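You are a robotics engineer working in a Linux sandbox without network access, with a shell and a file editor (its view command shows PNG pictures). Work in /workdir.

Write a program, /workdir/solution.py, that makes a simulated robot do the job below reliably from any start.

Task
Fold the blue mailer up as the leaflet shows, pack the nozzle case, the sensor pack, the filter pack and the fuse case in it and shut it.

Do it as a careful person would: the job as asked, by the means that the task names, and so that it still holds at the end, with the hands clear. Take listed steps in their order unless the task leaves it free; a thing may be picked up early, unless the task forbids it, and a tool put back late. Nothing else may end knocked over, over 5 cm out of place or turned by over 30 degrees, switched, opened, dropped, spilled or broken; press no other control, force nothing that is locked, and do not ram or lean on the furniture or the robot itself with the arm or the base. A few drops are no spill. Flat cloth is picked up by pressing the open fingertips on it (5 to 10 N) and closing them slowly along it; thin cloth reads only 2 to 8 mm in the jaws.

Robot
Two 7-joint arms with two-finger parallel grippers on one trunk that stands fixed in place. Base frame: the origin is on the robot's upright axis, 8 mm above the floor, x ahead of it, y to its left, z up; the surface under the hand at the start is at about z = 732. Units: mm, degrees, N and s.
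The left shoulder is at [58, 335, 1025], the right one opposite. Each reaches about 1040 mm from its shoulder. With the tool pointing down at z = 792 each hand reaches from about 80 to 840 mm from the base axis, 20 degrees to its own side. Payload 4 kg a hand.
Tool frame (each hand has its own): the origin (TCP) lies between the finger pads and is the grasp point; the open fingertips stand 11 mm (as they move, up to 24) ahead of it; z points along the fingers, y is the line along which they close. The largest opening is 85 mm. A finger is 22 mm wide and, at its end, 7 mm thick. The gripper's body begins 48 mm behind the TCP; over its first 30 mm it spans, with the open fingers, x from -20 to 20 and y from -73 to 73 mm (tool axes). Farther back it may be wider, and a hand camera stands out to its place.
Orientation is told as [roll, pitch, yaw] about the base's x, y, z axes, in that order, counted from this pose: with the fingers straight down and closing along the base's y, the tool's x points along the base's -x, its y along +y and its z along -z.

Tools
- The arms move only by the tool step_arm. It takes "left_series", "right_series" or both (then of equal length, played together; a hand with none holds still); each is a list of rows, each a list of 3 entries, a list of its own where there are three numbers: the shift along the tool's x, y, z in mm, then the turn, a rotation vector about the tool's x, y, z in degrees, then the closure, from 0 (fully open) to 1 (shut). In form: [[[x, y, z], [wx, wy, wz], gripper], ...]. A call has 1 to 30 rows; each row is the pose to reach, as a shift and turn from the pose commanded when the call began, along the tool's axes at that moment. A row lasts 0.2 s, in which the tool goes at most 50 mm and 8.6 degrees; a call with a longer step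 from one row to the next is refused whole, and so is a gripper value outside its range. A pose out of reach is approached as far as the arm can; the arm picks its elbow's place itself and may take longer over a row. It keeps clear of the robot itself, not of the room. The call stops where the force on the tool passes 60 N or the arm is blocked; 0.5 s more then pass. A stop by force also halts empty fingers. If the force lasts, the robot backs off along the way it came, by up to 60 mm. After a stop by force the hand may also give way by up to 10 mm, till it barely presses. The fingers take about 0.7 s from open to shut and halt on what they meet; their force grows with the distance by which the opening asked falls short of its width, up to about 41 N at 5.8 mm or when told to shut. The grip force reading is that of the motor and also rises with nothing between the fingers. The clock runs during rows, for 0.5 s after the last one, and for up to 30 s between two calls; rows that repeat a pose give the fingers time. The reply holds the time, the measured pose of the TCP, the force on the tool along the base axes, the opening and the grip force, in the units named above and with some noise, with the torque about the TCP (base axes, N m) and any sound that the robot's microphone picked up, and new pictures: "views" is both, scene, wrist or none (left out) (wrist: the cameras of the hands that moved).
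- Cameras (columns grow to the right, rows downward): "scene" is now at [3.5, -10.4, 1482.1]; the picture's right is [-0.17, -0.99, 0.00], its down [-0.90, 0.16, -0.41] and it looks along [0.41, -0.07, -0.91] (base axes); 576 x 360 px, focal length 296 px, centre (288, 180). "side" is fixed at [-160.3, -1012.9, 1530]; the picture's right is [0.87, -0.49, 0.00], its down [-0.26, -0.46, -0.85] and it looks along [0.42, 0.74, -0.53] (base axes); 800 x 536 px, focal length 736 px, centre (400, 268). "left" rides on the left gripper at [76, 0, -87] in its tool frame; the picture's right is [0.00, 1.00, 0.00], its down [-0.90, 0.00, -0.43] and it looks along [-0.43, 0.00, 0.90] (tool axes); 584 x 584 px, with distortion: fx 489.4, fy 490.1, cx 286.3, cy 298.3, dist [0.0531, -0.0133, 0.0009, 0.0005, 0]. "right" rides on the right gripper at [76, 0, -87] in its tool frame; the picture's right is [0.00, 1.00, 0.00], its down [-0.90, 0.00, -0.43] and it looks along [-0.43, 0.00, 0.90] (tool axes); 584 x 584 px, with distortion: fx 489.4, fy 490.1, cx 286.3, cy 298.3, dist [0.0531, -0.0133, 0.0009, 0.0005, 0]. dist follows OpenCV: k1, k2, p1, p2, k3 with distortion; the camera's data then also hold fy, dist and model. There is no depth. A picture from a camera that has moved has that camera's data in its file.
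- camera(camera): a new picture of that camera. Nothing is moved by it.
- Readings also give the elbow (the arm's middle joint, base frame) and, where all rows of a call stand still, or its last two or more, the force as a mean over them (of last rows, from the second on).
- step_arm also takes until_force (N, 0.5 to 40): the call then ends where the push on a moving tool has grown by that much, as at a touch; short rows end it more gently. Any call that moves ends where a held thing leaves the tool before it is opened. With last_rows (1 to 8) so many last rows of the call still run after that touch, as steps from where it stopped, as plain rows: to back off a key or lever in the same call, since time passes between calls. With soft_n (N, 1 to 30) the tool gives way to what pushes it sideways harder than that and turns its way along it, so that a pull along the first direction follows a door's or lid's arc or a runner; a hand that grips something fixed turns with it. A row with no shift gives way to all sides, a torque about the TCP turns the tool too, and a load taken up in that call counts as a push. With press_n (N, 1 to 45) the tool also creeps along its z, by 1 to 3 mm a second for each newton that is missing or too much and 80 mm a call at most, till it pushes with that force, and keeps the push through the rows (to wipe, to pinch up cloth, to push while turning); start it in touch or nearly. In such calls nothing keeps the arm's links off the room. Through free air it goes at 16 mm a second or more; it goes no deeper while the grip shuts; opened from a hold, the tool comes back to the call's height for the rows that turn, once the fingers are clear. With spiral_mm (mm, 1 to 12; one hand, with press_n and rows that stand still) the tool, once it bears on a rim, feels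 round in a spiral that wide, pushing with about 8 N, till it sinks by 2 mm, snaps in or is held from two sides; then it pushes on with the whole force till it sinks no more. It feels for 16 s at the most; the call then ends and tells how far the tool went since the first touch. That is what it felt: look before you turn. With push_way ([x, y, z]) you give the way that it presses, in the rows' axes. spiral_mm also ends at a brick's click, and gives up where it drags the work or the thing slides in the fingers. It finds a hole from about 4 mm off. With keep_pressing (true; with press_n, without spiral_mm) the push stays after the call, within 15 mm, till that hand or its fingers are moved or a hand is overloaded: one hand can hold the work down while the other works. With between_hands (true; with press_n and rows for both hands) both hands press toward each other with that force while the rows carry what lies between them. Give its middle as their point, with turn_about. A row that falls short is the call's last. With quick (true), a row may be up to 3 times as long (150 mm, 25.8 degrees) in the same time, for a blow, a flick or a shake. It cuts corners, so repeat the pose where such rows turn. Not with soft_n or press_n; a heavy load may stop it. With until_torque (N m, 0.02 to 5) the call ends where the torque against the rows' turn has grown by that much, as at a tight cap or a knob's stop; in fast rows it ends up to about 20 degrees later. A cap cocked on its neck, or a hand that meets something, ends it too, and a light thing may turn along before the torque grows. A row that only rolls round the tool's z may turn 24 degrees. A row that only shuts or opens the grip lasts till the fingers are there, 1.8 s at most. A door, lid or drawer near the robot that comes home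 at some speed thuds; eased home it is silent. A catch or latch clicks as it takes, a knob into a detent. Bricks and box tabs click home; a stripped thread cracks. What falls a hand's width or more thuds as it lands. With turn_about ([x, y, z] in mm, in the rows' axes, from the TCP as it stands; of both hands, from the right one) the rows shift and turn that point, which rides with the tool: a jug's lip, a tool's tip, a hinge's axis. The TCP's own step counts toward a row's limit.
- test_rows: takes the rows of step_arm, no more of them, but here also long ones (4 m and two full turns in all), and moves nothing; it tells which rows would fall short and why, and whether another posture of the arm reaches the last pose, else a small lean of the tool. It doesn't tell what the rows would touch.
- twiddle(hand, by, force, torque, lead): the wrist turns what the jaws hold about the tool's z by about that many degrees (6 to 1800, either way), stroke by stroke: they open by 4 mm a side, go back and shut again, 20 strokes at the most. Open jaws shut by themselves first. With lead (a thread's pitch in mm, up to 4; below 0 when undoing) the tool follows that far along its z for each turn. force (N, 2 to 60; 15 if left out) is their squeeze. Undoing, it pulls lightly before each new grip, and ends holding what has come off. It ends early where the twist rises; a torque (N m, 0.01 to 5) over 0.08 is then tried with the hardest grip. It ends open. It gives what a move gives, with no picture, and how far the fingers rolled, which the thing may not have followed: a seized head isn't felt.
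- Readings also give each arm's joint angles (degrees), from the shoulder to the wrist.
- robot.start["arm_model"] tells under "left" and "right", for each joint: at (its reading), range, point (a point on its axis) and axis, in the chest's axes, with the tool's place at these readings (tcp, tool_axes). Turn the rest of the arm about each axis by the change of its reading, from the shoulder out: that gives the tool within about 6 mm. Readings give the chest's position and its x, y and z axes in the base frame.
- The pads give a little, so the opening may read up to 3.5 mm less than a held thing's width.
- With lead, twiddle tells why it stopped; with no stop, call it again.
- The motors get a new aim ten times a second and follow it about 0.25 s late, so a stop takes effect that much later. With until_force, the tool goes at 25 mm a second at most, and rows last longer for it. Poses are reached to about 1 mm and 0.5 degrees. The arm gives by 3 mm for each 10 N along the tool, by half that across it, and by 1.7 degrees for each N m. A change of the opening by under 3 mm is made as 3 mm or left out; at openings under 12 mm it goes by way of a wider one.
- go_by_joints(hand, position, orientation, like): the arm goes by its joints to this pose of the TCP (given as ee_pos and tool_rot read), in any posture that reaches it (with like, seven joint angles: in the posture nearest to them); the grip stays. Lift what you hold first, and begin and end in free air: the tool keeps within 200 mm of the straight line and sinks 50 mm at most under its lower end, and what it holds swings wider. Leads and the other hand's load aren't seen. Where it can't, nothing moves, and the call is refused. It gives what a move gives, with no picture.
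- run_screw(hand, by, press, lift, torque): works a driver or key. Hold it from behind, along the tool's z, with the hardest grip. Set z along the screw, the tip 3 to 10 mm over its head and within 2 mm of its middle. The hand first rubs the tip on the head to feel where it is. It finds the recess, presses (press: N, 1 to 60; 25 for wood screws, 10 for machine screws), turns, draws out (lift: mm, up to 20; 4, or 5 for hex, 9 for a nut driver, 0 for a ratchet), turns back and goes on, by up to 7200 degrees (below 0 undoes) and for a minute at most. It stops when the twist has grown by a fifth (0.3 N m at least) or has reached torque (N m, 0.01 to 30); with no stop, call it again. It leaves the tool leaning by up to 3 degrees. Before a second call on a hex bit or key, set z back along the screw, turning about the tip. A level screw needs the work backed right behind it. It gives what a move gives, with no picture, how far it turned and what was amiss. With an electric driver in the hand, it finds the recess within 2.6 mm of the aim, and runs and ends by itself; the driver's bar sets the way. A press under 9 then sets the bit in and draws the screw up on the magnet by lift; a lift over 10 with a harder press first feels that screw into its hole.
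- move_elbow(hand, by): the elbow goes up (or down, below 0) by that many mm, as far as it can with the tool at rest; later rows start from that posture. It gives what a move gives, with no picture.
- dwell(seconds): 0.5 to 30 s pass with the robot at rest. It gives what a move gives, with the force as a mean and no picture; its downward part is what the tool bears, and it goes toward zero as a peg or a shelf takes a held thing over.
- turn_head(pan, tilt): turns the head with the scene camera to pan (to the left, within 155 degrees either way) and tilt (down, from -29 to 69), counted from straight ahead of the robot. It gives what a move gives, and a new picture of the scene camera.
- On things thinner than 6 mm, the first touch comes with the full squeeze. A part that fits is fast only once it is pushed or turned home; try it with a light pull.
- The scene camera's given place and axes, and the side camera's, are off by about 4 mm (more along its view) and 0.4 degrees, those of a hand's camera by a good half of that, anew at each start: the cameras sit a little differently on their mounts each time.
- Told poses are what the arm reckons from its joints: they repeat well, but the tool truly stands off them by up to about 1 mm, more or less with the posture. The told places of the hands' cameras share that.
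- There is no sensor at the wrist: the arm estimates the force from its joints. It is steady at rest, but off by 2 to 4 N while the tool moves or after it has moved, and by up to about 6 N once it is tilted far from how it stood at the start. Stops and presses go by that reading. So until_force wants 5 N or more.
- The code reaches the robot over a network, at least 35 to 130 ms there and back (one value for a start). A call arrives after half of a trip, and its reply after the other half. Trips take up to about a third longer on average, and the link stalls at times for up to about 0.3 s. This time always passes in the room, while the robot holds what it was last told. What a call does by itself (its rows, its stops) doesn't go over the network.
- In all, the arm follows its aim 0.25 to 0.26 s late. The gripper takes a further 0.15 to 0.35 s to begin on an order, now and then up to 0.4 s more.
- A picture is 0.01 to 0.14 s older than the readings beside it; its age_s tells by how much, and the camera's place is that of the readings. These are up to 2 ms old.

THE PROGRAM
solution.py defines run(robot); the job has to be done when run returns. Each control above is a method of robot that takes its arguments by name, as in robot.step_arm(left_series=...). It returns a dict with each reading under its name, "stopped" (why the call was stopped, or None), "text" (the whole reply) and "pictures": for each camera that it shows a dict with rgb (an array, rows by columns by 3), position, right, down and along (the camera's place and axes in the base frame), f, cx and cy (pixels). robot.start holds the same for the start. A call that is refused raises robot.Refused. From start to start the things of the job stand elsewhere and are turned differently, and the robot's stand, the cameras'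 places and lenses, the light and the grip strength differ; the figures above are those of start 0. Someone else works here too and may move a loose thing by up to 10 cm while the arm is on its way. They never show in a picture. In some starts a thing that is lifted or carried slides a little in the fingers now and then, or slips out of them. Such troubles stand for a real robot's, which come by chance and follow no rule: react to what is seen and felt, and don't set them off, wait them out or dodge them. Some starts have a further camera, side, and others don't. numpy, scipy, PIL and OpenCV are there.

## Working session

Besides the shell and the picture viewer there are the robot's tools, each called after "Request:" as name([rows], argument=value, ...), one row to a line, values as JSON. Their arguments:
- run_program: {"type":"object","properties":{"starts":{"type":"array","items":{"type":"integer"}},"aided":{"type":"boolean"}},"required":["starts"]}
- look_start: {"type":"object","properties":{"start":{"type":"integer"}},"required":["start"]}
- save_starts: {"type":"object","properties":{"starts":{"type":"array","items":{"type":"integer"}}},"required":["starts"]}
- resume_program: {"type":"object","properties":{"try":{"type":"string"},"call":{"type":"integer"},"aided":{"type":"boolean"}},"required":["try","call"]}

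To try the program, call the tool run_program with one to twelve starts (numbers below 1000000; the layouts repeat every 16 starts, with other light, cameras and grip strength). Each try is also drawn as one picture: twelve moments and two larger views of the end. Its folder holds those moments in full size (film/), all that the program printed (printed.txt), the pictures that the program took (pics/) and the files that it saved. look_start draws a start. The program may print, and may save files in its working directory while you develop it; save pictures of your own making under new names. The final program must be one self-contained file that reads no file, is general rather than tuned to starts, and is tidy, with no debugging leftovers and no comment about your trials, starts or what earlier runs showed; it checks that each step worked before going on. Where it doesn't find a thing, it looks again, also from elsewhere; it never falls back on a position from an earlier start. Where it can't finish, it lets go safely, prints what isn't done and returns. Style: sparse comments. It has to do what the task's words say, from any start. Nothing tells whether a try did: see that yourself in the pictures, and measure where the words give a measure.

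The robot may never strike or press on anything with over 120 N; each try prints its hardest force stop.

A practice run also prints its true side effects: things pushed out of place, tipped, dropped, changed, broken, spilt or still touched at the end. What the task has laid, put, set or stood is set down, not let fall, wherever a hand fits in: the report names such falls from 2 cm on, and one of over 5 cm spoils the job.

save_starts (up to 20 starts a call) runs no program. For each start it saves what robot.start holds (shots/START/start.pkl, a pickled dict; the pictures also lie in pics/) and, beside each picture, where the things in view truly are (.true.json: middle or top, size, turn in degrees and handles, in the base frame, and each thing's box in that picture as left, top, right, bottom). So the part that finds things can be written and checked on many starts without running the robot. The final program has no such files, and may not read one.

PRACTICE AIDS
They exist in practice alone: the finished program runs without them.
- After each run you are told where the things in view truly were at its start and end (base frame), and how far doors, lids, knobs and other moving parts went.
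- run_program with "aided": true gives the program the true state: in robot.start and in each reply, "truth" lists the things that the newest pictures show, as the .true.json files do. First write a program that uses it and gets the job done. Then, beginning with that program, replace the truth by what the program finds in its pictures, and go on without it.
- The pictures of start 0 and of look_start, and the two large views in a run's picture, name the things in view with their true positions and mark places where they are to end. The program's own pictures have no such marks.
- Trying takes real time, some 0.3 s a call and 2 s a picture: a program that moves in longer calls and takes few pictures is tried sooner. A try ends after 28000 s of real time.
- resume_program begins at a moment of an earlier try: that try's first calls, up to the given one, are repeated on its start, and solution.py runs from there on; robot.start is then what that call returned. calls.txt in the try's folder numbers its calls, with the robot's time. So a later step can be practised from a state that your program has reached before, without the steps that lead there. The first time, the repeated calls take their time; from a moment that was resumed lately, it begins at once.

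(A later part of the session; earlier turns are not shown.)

```bash
cd /workdir && ls && wc -l p*.py dev.py
```

```text
__pycache__
b.sh
c1.py
c2.py
cfg.json
clash.py
dbg.py
dev.py
ds.py
e1.py
e10.py
e2.py
e3.py
e4.py
e5.py
e6.py
e7.py
e8.py
e9.py
ed.py
fold.py
keep
lg.sh
lib.py
mk.sh
model.py
mont.py
o16.py
p1_arms.py
p2_model.py
p3_vision.py
p4_job.py
p5_sides.py
p6_lid.py
p9_run.py
pics
r.py
r_lid.py
r_roll.py
runs
shots
solution.py
start0
t.py
t1.py
t2.py
t3.py
tr.py
tv.py
v
vis.py
  176 p1_arms.py
  109 p2_model.py
  327 p3_vision.py
  502 p4_job.py
  135 p5_sides.py
  163 p6_lid.py
   48 p9_run.py
   92 dev.py
 1552 total
```

```bash
cd /workdir && cat p1_arms.py p2_model.py
```

```text
"""Folds the blue mailer, packs the four spares in it and shuts it."""
import itertools
import re
from functools import partial

import cv2
import numpy as np
from scipy import ndimage, optimize
from scipy.spatial import cKDTree
from scipy.spatial.transform import Rotation

HANDS = ('left', 'right')
OTHER = {'left': 'right', 'right': 'left'}
SIDE = {'left': -1, 'right': 1}
X, Y, Z = np.eye(3)
DOWN = np.diag([-1., 1., -1.])
LOWEST_BEARING = {'left': -215, 'right': -145}
SHOULDER = np.array([58., 335.])


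class Setback(Exception):
    """A step did not go as planned."""


def vec(*a):
    return np.array(a, float)


def cosd(a):
    return np.cos(np.radians(a))


def sind(a):
    return np.sin(np.radians(a))


def wrapped(a, period=360):
    return (a + period / 2) % period - period / 2


def turn(axis, degrees=1):
    return cv2.Rodrigues(np.radians(degrees) * np.asarray(axis, float))[0]


def grip_axes(camera_bearing, lean_x=0, lean_y=0):
    """Fingers down, the camera at the given bearing, then the wrist leant towards +x and +y."""
    return turn(X, -lean_y) @ turn(Y, lean_x) @ turn(Z, camera_bearing - 180) @ DOWN


def stretch(hand, points):
    return np.linalg.norm(np.asarray(points)[..., :2] - SHOULDER * (1, -SIDE[hand]), axis=-1)


def tip_ahead(width):
    return np.sqrt(57.5 ** 2 - (width / 2 - 5.7) ** 2) - 33.2


class Pose:
    """A hand: the point between its fingertips, its axes and its opening."""

    def __init__(self, tip, R, w):
        self.tip, self.R, self.w = np.array(tip, float), R, float(w)

    @property
    def tcp(self):
        return self.tip - tip_ahead(self.w) * self.R[:, 2]

    def moved(self, shift):
        return Pose(self.tip + shift, self.R, self.w)

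    def raised(self, dz):
        return self.moved(Z * dz)

    def opened(self, w):
        return Pose(self.tip, self.R, w)

    def turned(self, point, axis, degrees):
        T = turn(axis, degrees)
        return Pose(point + T @ (self.tip - point), T @ self.R, self.w)

    def angles(self, hand):
        """The lean as a level rotation vector, and the camera's bearing within the wrist's range."""
        z = self.R[:, 2]
        lean = np.cross(-Z, z)
        lean *= np.degrees(np.arccos(np.clip(-z[2], -1, 1))) / max(np.linalg.norm(lean), 1e-9)
        x = turn(-lean) @ self.R[:, 0]
        low = LOWEST_BEARING[hand]
        return vec(lean[0], lean[1], (np.degrees(np.arctan2(x[1], x[0])) - low) % 360 + low)

    def towards(self, other, t, hand):
        a = self.angles(hand) * (1 - t) + other.angles(hand) * t
        return Pose(self.tip + (other.tip - self.tip) * t, turn([a[0], a[1], 0]) @ grip_axes(a[2]),
                    self.w + (other.w - self.w) * t)


class Frame:
    def __init__(self, origin, yaw):
        self.origin, self.yaw, self.R = np.array(origin, float), yaw, turn(Z, yaw)

    def at(self, *point):
        return self.origin + self.R @ vec(*point)

    def local(self, point):
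        return self.R.T @ (point - self.origin)

    def put(self, pose):
        return Pose(self.at(*pose.tip), self.R @ pose.R, pose.w)

    def get(self, pose):
        return Pose(self.local(pose.tip), self.R.T @ pose.R, pose.w)

    def towards(self, other, t):
        return Frame(self.origin + (other.origin - self.origin) * t, self.yaw + wrapped(other.yaw - self.yaw) * t)


class Arms:
    """Moves the hands through poses and keeps track of what they were last told."""

    def __init__(self, robot):
        self.robot, self.last, self.clicks, self.carrying = robot, robot.start, 0, False
        self.aim = {hand: self.measured(hand) for hand in HANDS}

    def measured(self, hand, w=None):
        R = Rotation.from_euler('xyz', self.last[hand + '_tool_rot'], degrees=True).as_matrix() @ DOWN
        w = np.clip(self.last[hand + '_grip_width'], 0, 85) if w is None else w
        return Pose(np.array(self.last[hand + '_ee_pos']) + tip_ahead(w) * R[:, 2], R, w)

    def load(self, hand):
        return self.last[hand + '_wrist_force'][2]

    def wait(self, seconds):
        self.last = self.robot.dwell(seconds=seconds)

    def settle(self, hand):
        """In free air a hand stands where it was told to, which tells its aim after a stop."""
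        there = self.measured(hand, self.aim[hand].w)
        if np.linalg.norm(there.tip - self.aim[hand].tip) > 2.5 or np.abs(there.R - self.aim[hand].R).max() > 0.02:
            self.aim[hand] = there

    def row(self, hand, pose):
        aim = self.aim[hand]
        return [(aim.R.T @ (pose.tcp - aim.tcp)).tolist(),
                Rotation.from_matrix(aim.R.T @ pose.R).as_rotvec(degrees=True).tolist(),
                float(np.clip(1 - pose.w / 85, 0, 1))]

    def play(self, paths):
        for i in range(0, len(next(iter(paths.values()))), 30):
            part = {hand: path[i:i + 30] for hand, path in paths.items()}
            self.last = self.robot.step_arm(**{hand + '_series': [self.row(hand, pose) for pose in path]
                                               for hand, path in part.items()})
            self.clicks += self.last['text'].count('click')
            self.aim.update({hand: path[-1] for hand, path in part.items()})
            stopped = self.last['stopped']
            if stopped or 'short by' in self.last['text']:
                self.aim.update({hand: self.measured(hand, path[-1].w) for hand, path in part.items()})
                # Card that the fingers only pressed on also counts as a held thing.
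                let_go = re.search(r'row (\d+).*left the tool', self.last['text'])
                if let_go and not self.carrying:
                    return self.go({hand: path[i + int(let_go[1]):] or path[-1:] for hand, path in paths.items()})
                miss = max(np.linalg.norm(self.aim[hand].tip - path[-1].tip) for hand, path in part.items())
                if stopped or miss > 8:
                    raise Setback(stopped or 'a pose is out of reach')

    def go(self, ways, speed=200):
        """Takes one or both hands through lists of poses, in step with each other."""
        ways = {hand: [self.aim[hand]] + way for hand, way in ways.items()}
        paths = {hand: [] for hand in ways}
        for k in range(1, max(map(len, ways.values()))):
            legs = {hand: (way[min(k, len(way)) - 1], way[min(k, len(way) - 1)]) for hand, way in ways.items()}
            rows = int(np.ceil(max(max(np.linalg.norm(b.tip - a.tip) / min(36, speed * 0.2),
                                       np.linalg.norm(b.tcp - a.tcp) / 42,
                                       np.linalg.norm(b.angles(hand) - a.angles(hand)) / 7.5, 1)
                                   for hand, (a, b) in legs.items()) - 1e-6))
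            for hand, (a, b) in legs.items():
                paths[hand] += [a.towards(b, (i + 1) / rows, hand) for i in range(rows)]
        self.play(paths)


# The mailer's frame: origin under the middle of its base, x along its length, y towards the lid.
CARD = 2.8
PACKS = {'nozzle case': (62, 36, 16), 'sensor pack': (72, 28, 17), 'filter pack': (56, 36, 16),
         'fuse case': (54, 42, 16)}
PACK_HUES = {'nozzle case': (22, 8), 'sensor pack': (49, 8), 'filter pack': (140, 25), 'fuse case': (0, 10)}
LABEL_MARGIN = 6.5
# Where each pack is set down in the box, and whether it is gripped by its ends.
SPOTS = {'nozzle case': ((-41, 4), False), 'sensor pack': ((42, 4), False), 'filter pack': ((4, 26), True),
         'fuse case': ((4, -17), True)}


def both_halves(points):
    return points + [(-x, y) for x, y in points]


def blank_panels():
    """Each panel's parent, a point on its crease, the way it runs from there and its flat outline."""
    panels = {
        'base': (None, (0, 0), Y, both_halves([(98, -56.5), (98, 56.5)])),
        'front': ('base', (0, -56.5), -Y, both_halves([(95, -113.5), (95, -56.5)])),
        'back': ('base', (0, 56.5), Y, both_halves([(95, 56.5), (95, 113.5)])),
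        'lid': ('back', (0, 113.5), Y, both_halves([(87, 113.5), (87, 222.8)])),
        'flap': ('lid', (0, 222.8), Y, both_halves([(83, 222.8), (83, 257), (77, 268), (66, 274)])),
    }
    for hand, side in SIDE.items():
        for part, parent, outline in (
                ('outer', 'base', [(98, -58.5), (155.6, -58.5), (155.6, 58.5), (98, 58.5)]),
                ('top', hand + ' outer', [(155.6, -54.5), (162.2, -54.5), (162.2, 54.5), (155.6, 54.5)]),
                ('inner', hand + ' top', [(162.2, -54.5), (217.8, -51), (217.8, 51), (162.2, 54.5)]),
                ('front ear', 'front', [(95, -112.5), (123, -110.5), (148, -95), (148, -59), (95, -59)]),
                ('back ear', 'back', [(95, 112.5), (123, 110.5), (148, 95), (148, 59), (95, 59)]),
                ('wing', 'lid', [(87, 116), (94, 116.5), (103, 121), (113, 129.5), (123, 142.5), (135.2, 163.5),
                                 (135.2, 200), (87, 217.5)])):
            panels[f'{hand} {part}'] = (parent, (outline[0][0] * side, 0), X * side,
                                        [(x * side, y) for x, y in outline])
    return panels


PANELS = blank_panels()
EARS = [name for name in PANELS if 'ear' in name]
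CORNERS = {name: np.array([(x, y, z) for x, y in panel[3] for z in (0, CARD)]) for name, panel in PANELS.items()}


def mailer_frame(state):
    return Frame([state['x'], state['y'], state['z']], state['yaw'])


def panel_corners(state):
    """The corners of every panel in the base frame, for the mailer's place and crease angles."""
    frame = mailer_frame(state)
    placed = {None: (frame.R, frame.origin)}
    for name, (parent, crease, out, _) in PANELS.items():
        R, origin = placed[parent]
        pivot, bent = vec(*crease, CARD / 2), R @ turn((out[1], -out[0], 0), state[name])
        placed[name] = bent, origin + (R - bent) @ pivot
    return [CORNERS[name] @ placed[name][0].T + placed[name][1] for name in PANELS]


class Pack(Frame):
    """A pack as it lies: the middle of its underside, its yaw, and its length, width and height."""

    def __init__(self, origin, yaw, size):
        super().__init__(origin, yaw)
        self.size = vec(*size)

    def corners(self):
        return np.vstack([rectangle(self, *self.size[:2], z) for z in (0, self.size[2])])


def rectangle(place, length, width, z=0):
    return np.array([place.at(i * length / 2, j * width / 2, z) for i, j in ((1, 1), (1, -1), (-1, -1), (-1, 1))])


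def edge_points(solids):
    """Points along the edges and diagonals of solids that are given by their corners."""
    ends = np.array([pair for corners in solids for pair in itertools.combinations(corners, 2)]).reshape(-1, 2, 3)
    return np.linspace(ends[:, 0], ends[:, 1], 30).reshape(-1, 3)


def clearance(pose, solids):
    """How far a gripper, taken as a few blocks, stays from some solids."""
    points = (edge_points(solids) - pose.tip) @ pose.R * (1, 1, -1)
    points[:, 1], pad = np.abs(points[:, 1]), pose.w / 2
    blocks = [((-11, pad, 0), (11, pad + 7, 38)), ((-7, pad, 6), (7, pad + 12.5, 44)), ((-14, pad, 44), (14, pad + 31, 60)),
              ((-19, 0, 60), (19, 60 + 0.3 * pad, 105)), ((-58, 0, 95), (90, 40, 330))]
    return min(np.linalg.norm(points - np.clip(points, low, high), axis=1).min(initial=99) for low, high in blocks)


class Crease:
    """A hinge through point; its panel runs along out when flat and folds towards up."""

    def __init__(self, point, out, up=Z):
        self.point, self.out, self.up = np.array(point, float), out, up

    def along(self, angle):
        return cosd(angle) * self.out + sind(angle) * self.up

    def behind(self, angle):
        return self.along(angle - 90)

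    def face(self, angle, radius):
        return self.point + radius * self.along(angle) + 1.3 * self.behind(angle)

    def finger(self, corner, slope):
        """Shut fingers that rise at slope from their leading corner, with the camera behind them."""
        x, z = self.behind(slope), -self.along(slope)
        return Pose(corner + 11 * x, np.array([x, np.cross(z, x), z]).T, 0)
```

```bash
cd /workdir && cat p3_vision.py
```

```text
class Plan:
    """A level map of a part of the room; its columns run along x and its rows along y."""

    def __init__(self, low, high, step):
        self.low, self.step = np.array(low[:2], float), step
        self.grid = np.stack(np.meshgrid(np.arange(low[0], high[0], step), np.arange(low[1], high[1], step)), -1)

    def cell(self, points):
        return (np.asarray(points)[..., :2] - self.low) / self.step

    def place(self, cell):
        return self.low + np.asarray(cell) * self.step

    def read(self, image, point):
        return sampled(image, np.round(self.cell(point))[None, None])[0, 0]

    def distances(self, mask):
        return ndimage.distance_transform_edt(~mask) * self.step if mask.any() else np.full(mask.shape, np.inf)

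    def cover(self, shapes):
        return filled(self.grid.shape[:2], [self.cell(shape) for shape in shapes])


ROOM = Plan((0, -760), (1100, 760), 4)


def filled(size, shapes):
    mask = np.zeros(size, np.uint8)
    for shape in shapes:
        cv2.fillConvexPoly(mask, cv2.convexHull(np.int32(np.round(shape * 16))), 1, shift=4)
    return mask > 0


def sampled(image, pixels):
    pixels = np.float32(pixels)
    return cv2.remap(np.float32(image), pixels[..., 0], pixels[..., 1], cv2.INTER_LINEAR)


def blueness(rgb):
    logs = np.log(cv2.GaussianBlur(np.float32(rgb), (0, 0), 0.8) + 8)
    return logs[..., 2] - logs[..., 0]


def colour_cast(camera, rgb):
    """How blue grey things look: the open fingers for a hand camera, else the palest things in view."""
    if camera in HANDS:
        return np.median(blueness(rgb)[-130:-20, np.r_[10:60, -60:-10]])
    return np.median(blueness(rgb)[rgb.min(2) >= np.percentile(rgb.min(2), 85)])


class View:
    """A picture freed of lens distortion, with its pixels sorted into card, table and neither."""

    def __init__(self, camera, picture, cast, backdrop=np.False_):
        self.camera, self.position = camera, np.array(picture['position'])
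        self.axes = np.array([picture['right'], picture['down'], picture['along']]).T
        self.K = np.array([[picture['f'], 0, picture['cx']], [0, picture.get('fy', picture['f']), picture['cy']],
                           [0, 0, 1]])
        self.rgb = cv2.undistort(np.uint8(picture['rgb']), self.K, np.array(picture.get('dist', [0.] * 5)))
        self.tint = blueness(self.rgb) - cast
        self.card = ndimage.binary_opening(self.tint > 0.28, np.ones((2, 2))) & ~backdrop
        self.table = (self.tint < -0.16) & (self.rgb[..., 0] > 35)
        self.vote = np.float32(self.card) - self.table
        self.cuts = np.minimum(cv2.morphologyEx(self.tint, cv2.MORPH_BLACKHAT, np.ones((11, 11))), 1.2)
        self.edges, self.normals = self.card_edges()

    def placed(self, state):
        """The camera's place and axes, set right by what is known of its mount."""
        fix = [state.get((self.camera, i), 0) for i in range(6)]
        return self.position + self.axes @ fix[:3], self.axes @ turn(fix[3:])

    def project(self, points, state):
        position, axes = self.placed(state)
        seen = (points - position) @ (axes @ self.K.T)
        return seen[..., :2] / np.maximum(seen[..., 2:], 20)

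    def on_level(self, pixels, z, state):
        position, axes = self.placed(state)
        rays = np.c_[pixels, np.ones(len(pixels))] @ (axes @ np.linalg.inv(self.K)).T
        return (position + rays * (z - position[2]) / np.minimum(rays[:, 2:], -0.05))[:, :2]

    def laid_on(self, plan, image, z, state):
        return sampled(image, self.project(np.insert(plan.grid * 1., 2, z, axis=2), state))

    def card_edges(self):
        """Points where card borders on table, finer than a pixel, and their outward normals."""
        rows, columns = np.nonzero(self.card & ~ndimage.binary_erosion(self.card))
        slope = np.gradient(cv2.GaussianBlur(np.float32(self.card), (0, 0), 1.5))
        normals = -np.c_[slope[1][rows, columns], slope[0][rows, columns]]
        size = np.linalg.norm(normals, axis=1)
        points, normals = np.c_[columns, rows][size > 0.1][:30000], (normals[size > 0.1] / size[size > 0.1, None])[:30000]
        if not len(points):
            return points, normals
        steps = np.arange(-2, 4.1, 0.5)
        lines = points[:, None] + steps[:, None] * normals[:, None]
        red = np.float32(self.rgb[..., 0])
        rise = np.maximum(np.diff(sampled(red - 0.4 * self.rgb[..., 2], lines)), 0) ** 2 + 1e-6
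        offset = rise @ (steps[1:] - 0.25) / rise.sum(1)
        keep = sampled(self.table | (~self.card & (red > 140)), lines)[:, -2:].min(1) > 0.7
        return (points + offset[:, None] * normals)[keep], normals[keep]

    def outlines(self, state, corners=None):
        corners = corners or panel_corners(state)
        return np.split(self.project(np.vstack(corners), state), np.cumsum([len(c) for c in corners[:-1]]))

    def pair_edges(self, state, reach):
        """Pairs the card's edge points with the sides of the model's silhouette that they lie near."""
        outlines = self.outlines(state)
        pixels, inside = np.vstack(outlines), filled(self.card.shape, outlines)
        firsts = np.cumsum([0] + [len(o) for o in outlines])
        hulls = [cv2.convexHull(np.float32(o), returnPoints=False)[:, 0] + first for o, first in zip(outlines, firsts)]
        sides = np.vstack([np.c_[hull, np.roll(hull, -1)] for hull in hulls])
        runs = pixels[sides[:, 1]] - pixels[sides[:, 0]]
        lengths = np.linalg.norm(runs, axis=1) + 1e-6
        counts = np.clip(lengths, 1, 800).astype(int)
        which = np.repeat(np.arange(len(sides)), counts)
        share = np.concatenate([(np.arange(n) + 0.5) / n for n in counts])
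        points = pixels[sides[which, 0]] + share[:, None] * runs[which]
        normals = (runs[:, ::-1] * (1, -1) / lengths[:, None])[which]
        beyond = np.round(points + 2 * normals).astype(int)
        rim = ((beyond >= 0) & (beyond < self.card.shape[::-1])).all(1)
        rim[rim] = ~inside[beyond[rim, 1], beyond[rim, 0]]
        distance, nearest = cKDTree(np.c_[points, normals * reach * 1.4][rim]).query(
            np.c_[self.edges, self.normals * reach * 1.4])
        near = distance < reach
        return self.edges[near], sides[which[rim][nearest[near]]]


def edge_gaps(views, pairs, state):
    corners, gaps = np.vstack(panel_corners(state)), []
    for view, (points, sides) in zip(views, pairs):
        pixels = view.project(corners, state)
        run, off = pixels[sides[:, 1]] - pixels[sides[:, 0]], points - pixels[sides[:, 0]]
        gaps.append((off[:, 0] * run[:, 1] - off[:, 1] * run[:, 0]) / (np.linalg.norm(run, axis=1) + 1e-6))
    return np.concatenate(gaps)


def refined(views, state, loose):
    """Fits the model's silhouette to the card's edges. loose tells how far each free figure may be off."""
    names, spread = list(loose), np.array(list(loose.values()), float)
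    first = np.array([state.get(name, 0.) for name in names], float)
    values = first.copy()
    for reach in (16, 16, 10, 10, 6, 4, 3, 3):
        state = {**state, **dict(zip(names, values))}
        pairs = [view.pair_edges(state, reach if view.camera in HANDS else max(reach / 3, 2.5)) for view in views]
        gaps = edge_gaps(views, pairs, state)
        slopes = np.array([(edge_gaps(views, pairs, {**state, name: state[name] + 0.05}) - gaps) / 0.05
                           for name in names])
        weighted = slopes * 0.03 / (1 + (4 * gaps / reach) ** 2)
        values -= np.linalg.solve(weighted @ slopes.T + np.diag(spread ** -2),
                                  weighted @ gaps + (values - first) / spread ** 2)
    return {**state, **dict(zip(names, values))}


def support(views, state):
    corners = panel_corners(state)
    return sum(view.vote[::2, ::2][filled(view.vote[::2, ::2].shape, [o / 2 for o in view.outlines(state, corners)])].sum()
               * (1 if view.camera in HANDS else 8) for view in views)


def best_angles(views, state, choices):
    """Tries every mix of the given crease angles; those believed so far stay unless others fit plainly better."""
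    trials = [{**state, **dict(zip(choices, mix))} for mix in itertools.product(*choices.values())]
    return max(state, *trials, key=lambda trial: support(views, trial) + 40 * (trial is state))


def fitted(views, state, searches):
    creases = [name for name in ('front', 'back', 'lid', 'flap') if state[name]] + list(itertools.chain(*searches))
    for _ in range(3):
        before = state
        for choices in searches:
            state = best_angles(views, state, choices)
        state = refined(views, state, {**dict.fromkeys(creases, 8), 'x': 15, 'y': 15, 'yaw': 8})
        if max(abs(state[name] - before[name]) for name in ('x', 'y', 'yaw')) < 3:
            break
    return state


def ear_angle(views, state, ear):
    """An ear's angle and how plainly it shows: over the blue base only its brown cut edge is seen."""
    wall = PANELS[ear][0]

    def plainness(angles):
        corners = panel_corners({**state, ear: angles[0], wall: angles[1]})[list(PANELS).index(ear)]
        rim = (corners[::2] + corners[1::2]) / 2
        return sum(sampled(view.cuts, view.project(np.linspace(rim[:3], rim[1:4], 12), state)).mean() for view in views)

    best = max(itertools.product(range(0, 131, 4), [state[wall]]), key=plainness)
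    best = max(itertools.product(best[0] + np.arange(-8, 9), best[1] + np.arange(-6, 7, 1.5)), key=plainness)
    return best[0], plainness(best)


def best_place(view, state, yaws):
    """Slides the model's shadow on the table, as the camera would cast it, over the picture."""
    votes, eye = view.laid_on(ROOM, view.vote, state['z'], state), view.placed(state)[0]
    patch, found = Plan((-340, -340), (340, 340), ROOM.step), []
    votes = np.pad(votes, len(patch.grid) // 2)
    for yaw in yaws:
        shadows = [eye + (c - eye) * (eye[2] - state['z']) / (eye[2] - c[:, 2:]) - vec(state['x'], state['y'], 0)
                   for c in panel_corners({**state, 'yaw': yaw})]
        _, score, _, cell = cv2.minMaxLoc(cv2.matchTemplate(votes, np.float32(patch.cover(shadows)), cv2.TM_CCORR))
        found.append((score, *ROOM.place(cell), yaw))
    return {**state, **dict(zip(('x', 'y', 'yaw'), max(found)[1:]))}


def misfit(view, state):
    """Table seen inside the model and card seen just outside it, as a share of the card seen inside."""
    inside = filled(view.card.shape, view.outlines(state))
    outside = ndimage.distance_transform_edt(~inside)
    wrong = (view.table & ndimage.binary_erosion(inside)) | (view.card & (outside > 1) & (outside < 12))
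    return (wrong.sum() + 5) / ((view.card & inside).sum() + 5)


def table_map(view, state):
    """The table's top on the room's map, and the part of it that large things such as the leaflet take up."""
    bare = view.laid_on(ROOM, view.table, state['z'], state) > 0.5
    parts, _ = ndimage.label(ndimage.binary_opening(bare, iterations=3))
    largest = parts == np.bincount(parts[parts > 0]).argmax()
    top = filled(bare.shape, [np.argwhere(largest)[:, ::-1]])
    mailer = ndimage.binary_dilation(ROOM.cover(panel_corners(state)), iterations=4)
    taken = top & ~bare & ~mailer
    return top, ndimage.binary_dilation(ndimage.binary_opening(taken, np.ones((25, 25))), iterations=6, mask=taken)


def outlines_above(image, levels, least_area):
    for level in levels:
        contours, tree = cv2.findContours(np.uint8(image > level), cv2.RETR_CCOMP, cv2.CHAIN_APPROX_SIMPLE)
        for i, contour in enumerate(contours):
            if tree[0, i, 3] < 0 and len(contour) > 3 and cv2.contourArea(hull := cv2.convexHull(contour)) > least_area:
                yield np.float32(hull[:, 0])


def level_rectangle(view, state, outline, z):
    """The rectangle round an outline that lies at height z: its place, its sides and how well it is filled."""
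    points = np.float32(view.on_level(outline, z, state))
    centre, (a, b), yaw = cv2.minAreaRect(points)
    return Frame([*centre, z], yaw + 90 * (a < b)), vec(max(a, b), min(a, b)), cv2.contourArea(points) / (a * b + 1e-6)


def hue_error(hue, name):
    return wrapped(hue - PACK_HUES[name][0]) / PACK_HUES[name][1]


def labelled_packs(view, state, floor):
    """Packs that lie label up, known by the label's size and the colour round it."""
    zoom, slack = (1, 1) if view.camera in HANDS else (3, 3.5)
    pale = cv2.resize(cv2.morphologyEx(view.rgb.min(2), cv2.MORPH_CLOSE, np.ones((3, 3))), None, fx=zoom, fy=zoom)
    for outline in outlines_above(pale, np.geomspace(30, 240, 25), 150):
        place, sides, fill = level_rectangle(view, state, (outline + 0.5) / zoom - 0.5, floor + 16)
        if not (35 < sides[0] < 85 and 12 < sides[1] < 55):
            continue
        label = np.linspace(place.origin, rectangle(place, *sides - 4), 12)
        white = np.percentile(sampled(view.rgb, view.project(label, state)), 70, axis=(0, 1)) + 1
        for name, (length, width, height) in PACKS.items():
            corners = rectangle(place, length - 3, width - 3, height - 15 - slack)
            rim = sampled(view.rgb, view.project(np.linspace(corners, np.roll(corners, 1, 0), 12), state))
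            rim = rim.reshape(-1, 3) / white
            colour = np.median(rim[np.argsort(rim.min(1))[:14]], axis=0)
            hue, strength, _ = cv2.cvtColor(np.float32(colour)[None, None], cv2.COLOR_RGB2HSV)[0, 0]
            errors = np.r_[(sides + LABEL_MARGIN - (length, width)) / 1.5, (1 - fill) / 0.05] / slack
            doubt = errors @ errors + hue_error(hue, name) ** 2
            if doubt < 12 and strength > 0.2:
                yield doubt, name, Pack(place.at(0, 0, -16), place.yaw, PACKS[name])


def coloured_outlines(view, name):
    """Outlines of what has a pack's hue, cut out at several strengths of colour."""
    hue, strength, light = cv2.split(cv2.cvtColor(cv2.GaussianBlur(np.float32(view.rgb), (0, 0), 0.8), cv2.COLOR_RGB2HSV))
    strength[(np.abs(hue_error(hue, name)) > 1.7) | (light < 20)] = 0
    return outlines_above(cv2.medianBlur(strength, 3), np.arange(0.08, 0.85, 0.06), 1200 if view.camera in HANDS else 120)


def box_fit(view, state, outline, corners_at):
    """The three figures that lay a box's outline best on a seen one, and how much of the two is not shared."""
    def apart(figures):
        model = cv2.convexHull(np.float32(view.project(corners_at(*figures), state)))
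        shared = max(cv2.intersectConvexConvex(model, outline)[0], 0)
        return 1 - shared / (cv2.contourArea(model) + cv2.contourArea(outline) - shared)

    fit = optimize.minimize(apart, np.zeros(3), method='Nelder-Mead',
                            options={'initial_simplex': 5 * np.eye(4, 3), 'xatol': 0.2, 'fatol': 0.002})
    return fit.fun, tuple(fit.x)


def coloured_packs(view, state, floor, name):
    """A pack that lies on any face, known by its colour and its outline."""
    length, width, height = PACKS[name]
    for outline in coloured_outlines(view, name):
        for size in ((length, width, height), (length, height, width)):
            place, sides, _ = level_rectangle(view, state, outline, floor + size[2] / 2)
            if (sides > vec(*size[:2]) - 6).all() and (sides < vec(*size[:2]) + 1.2 * size[2]).all():
                def pack(x, y, yaw):
                    return Pack(place.at(x, y, -size[2] / 2), place.yaw + yaw, size)

                for quarter in (0, 90):
                    apart, (x, y, yaw) = box_fit(view, state, outline, lambda x, y, yaw: pack(x, y, yaw + quarter).corners())
                    if apart < (0.11 if size[2] == height else 0.07):
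                        yield 12 + apart, name, pack(x, y, yaw + quarter)


def slide_in_fingers(view, state, name, hand, corners):
    """How a held pack has moved from corners, given in the hand's axes: along x, along z, and about y."""
    middle = corners.mean(0)

    def corners_at(x, z, tilt):
        return hand.tip + ((corners - middle) @ turn(Y, tilt).T + middle + (x, 0, z)) @ hand.R.T

    area = cv2.contourArea(cv2.convexHull(np.float32(view.project(corners_at(0, 0, 0), state))))
    return min([box_fit(view, state, outline, corners_at) for outline in coloured_outlines(view, name)
                if 0.5 < cv2.contourArea(outline) / area < 1.5] + [(0.12, (0, 0, 0))])[1]


def find_packs(view, state, possible, wanted):
    """The packs seen at places that are possible; wanted ones are found without a label too."""
    floor, packs = state['z'] + CARD / 2, {}

    def take(candidates):
        for _, name, pack in sorted(candidates, key=lambda found: found[0]):
            if (name not in packs and possible(pack.origin)
                    and all(np.linalg.norm(pack.origin - other.origin) > 20 for other in packs.values())):
                packs[name] = pack

    take(labelled_packs(view, state, floor))
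    take([found for name in wanted if name not in packs for found in coloured_packs(view, state, floor, name)])
    return packs
```

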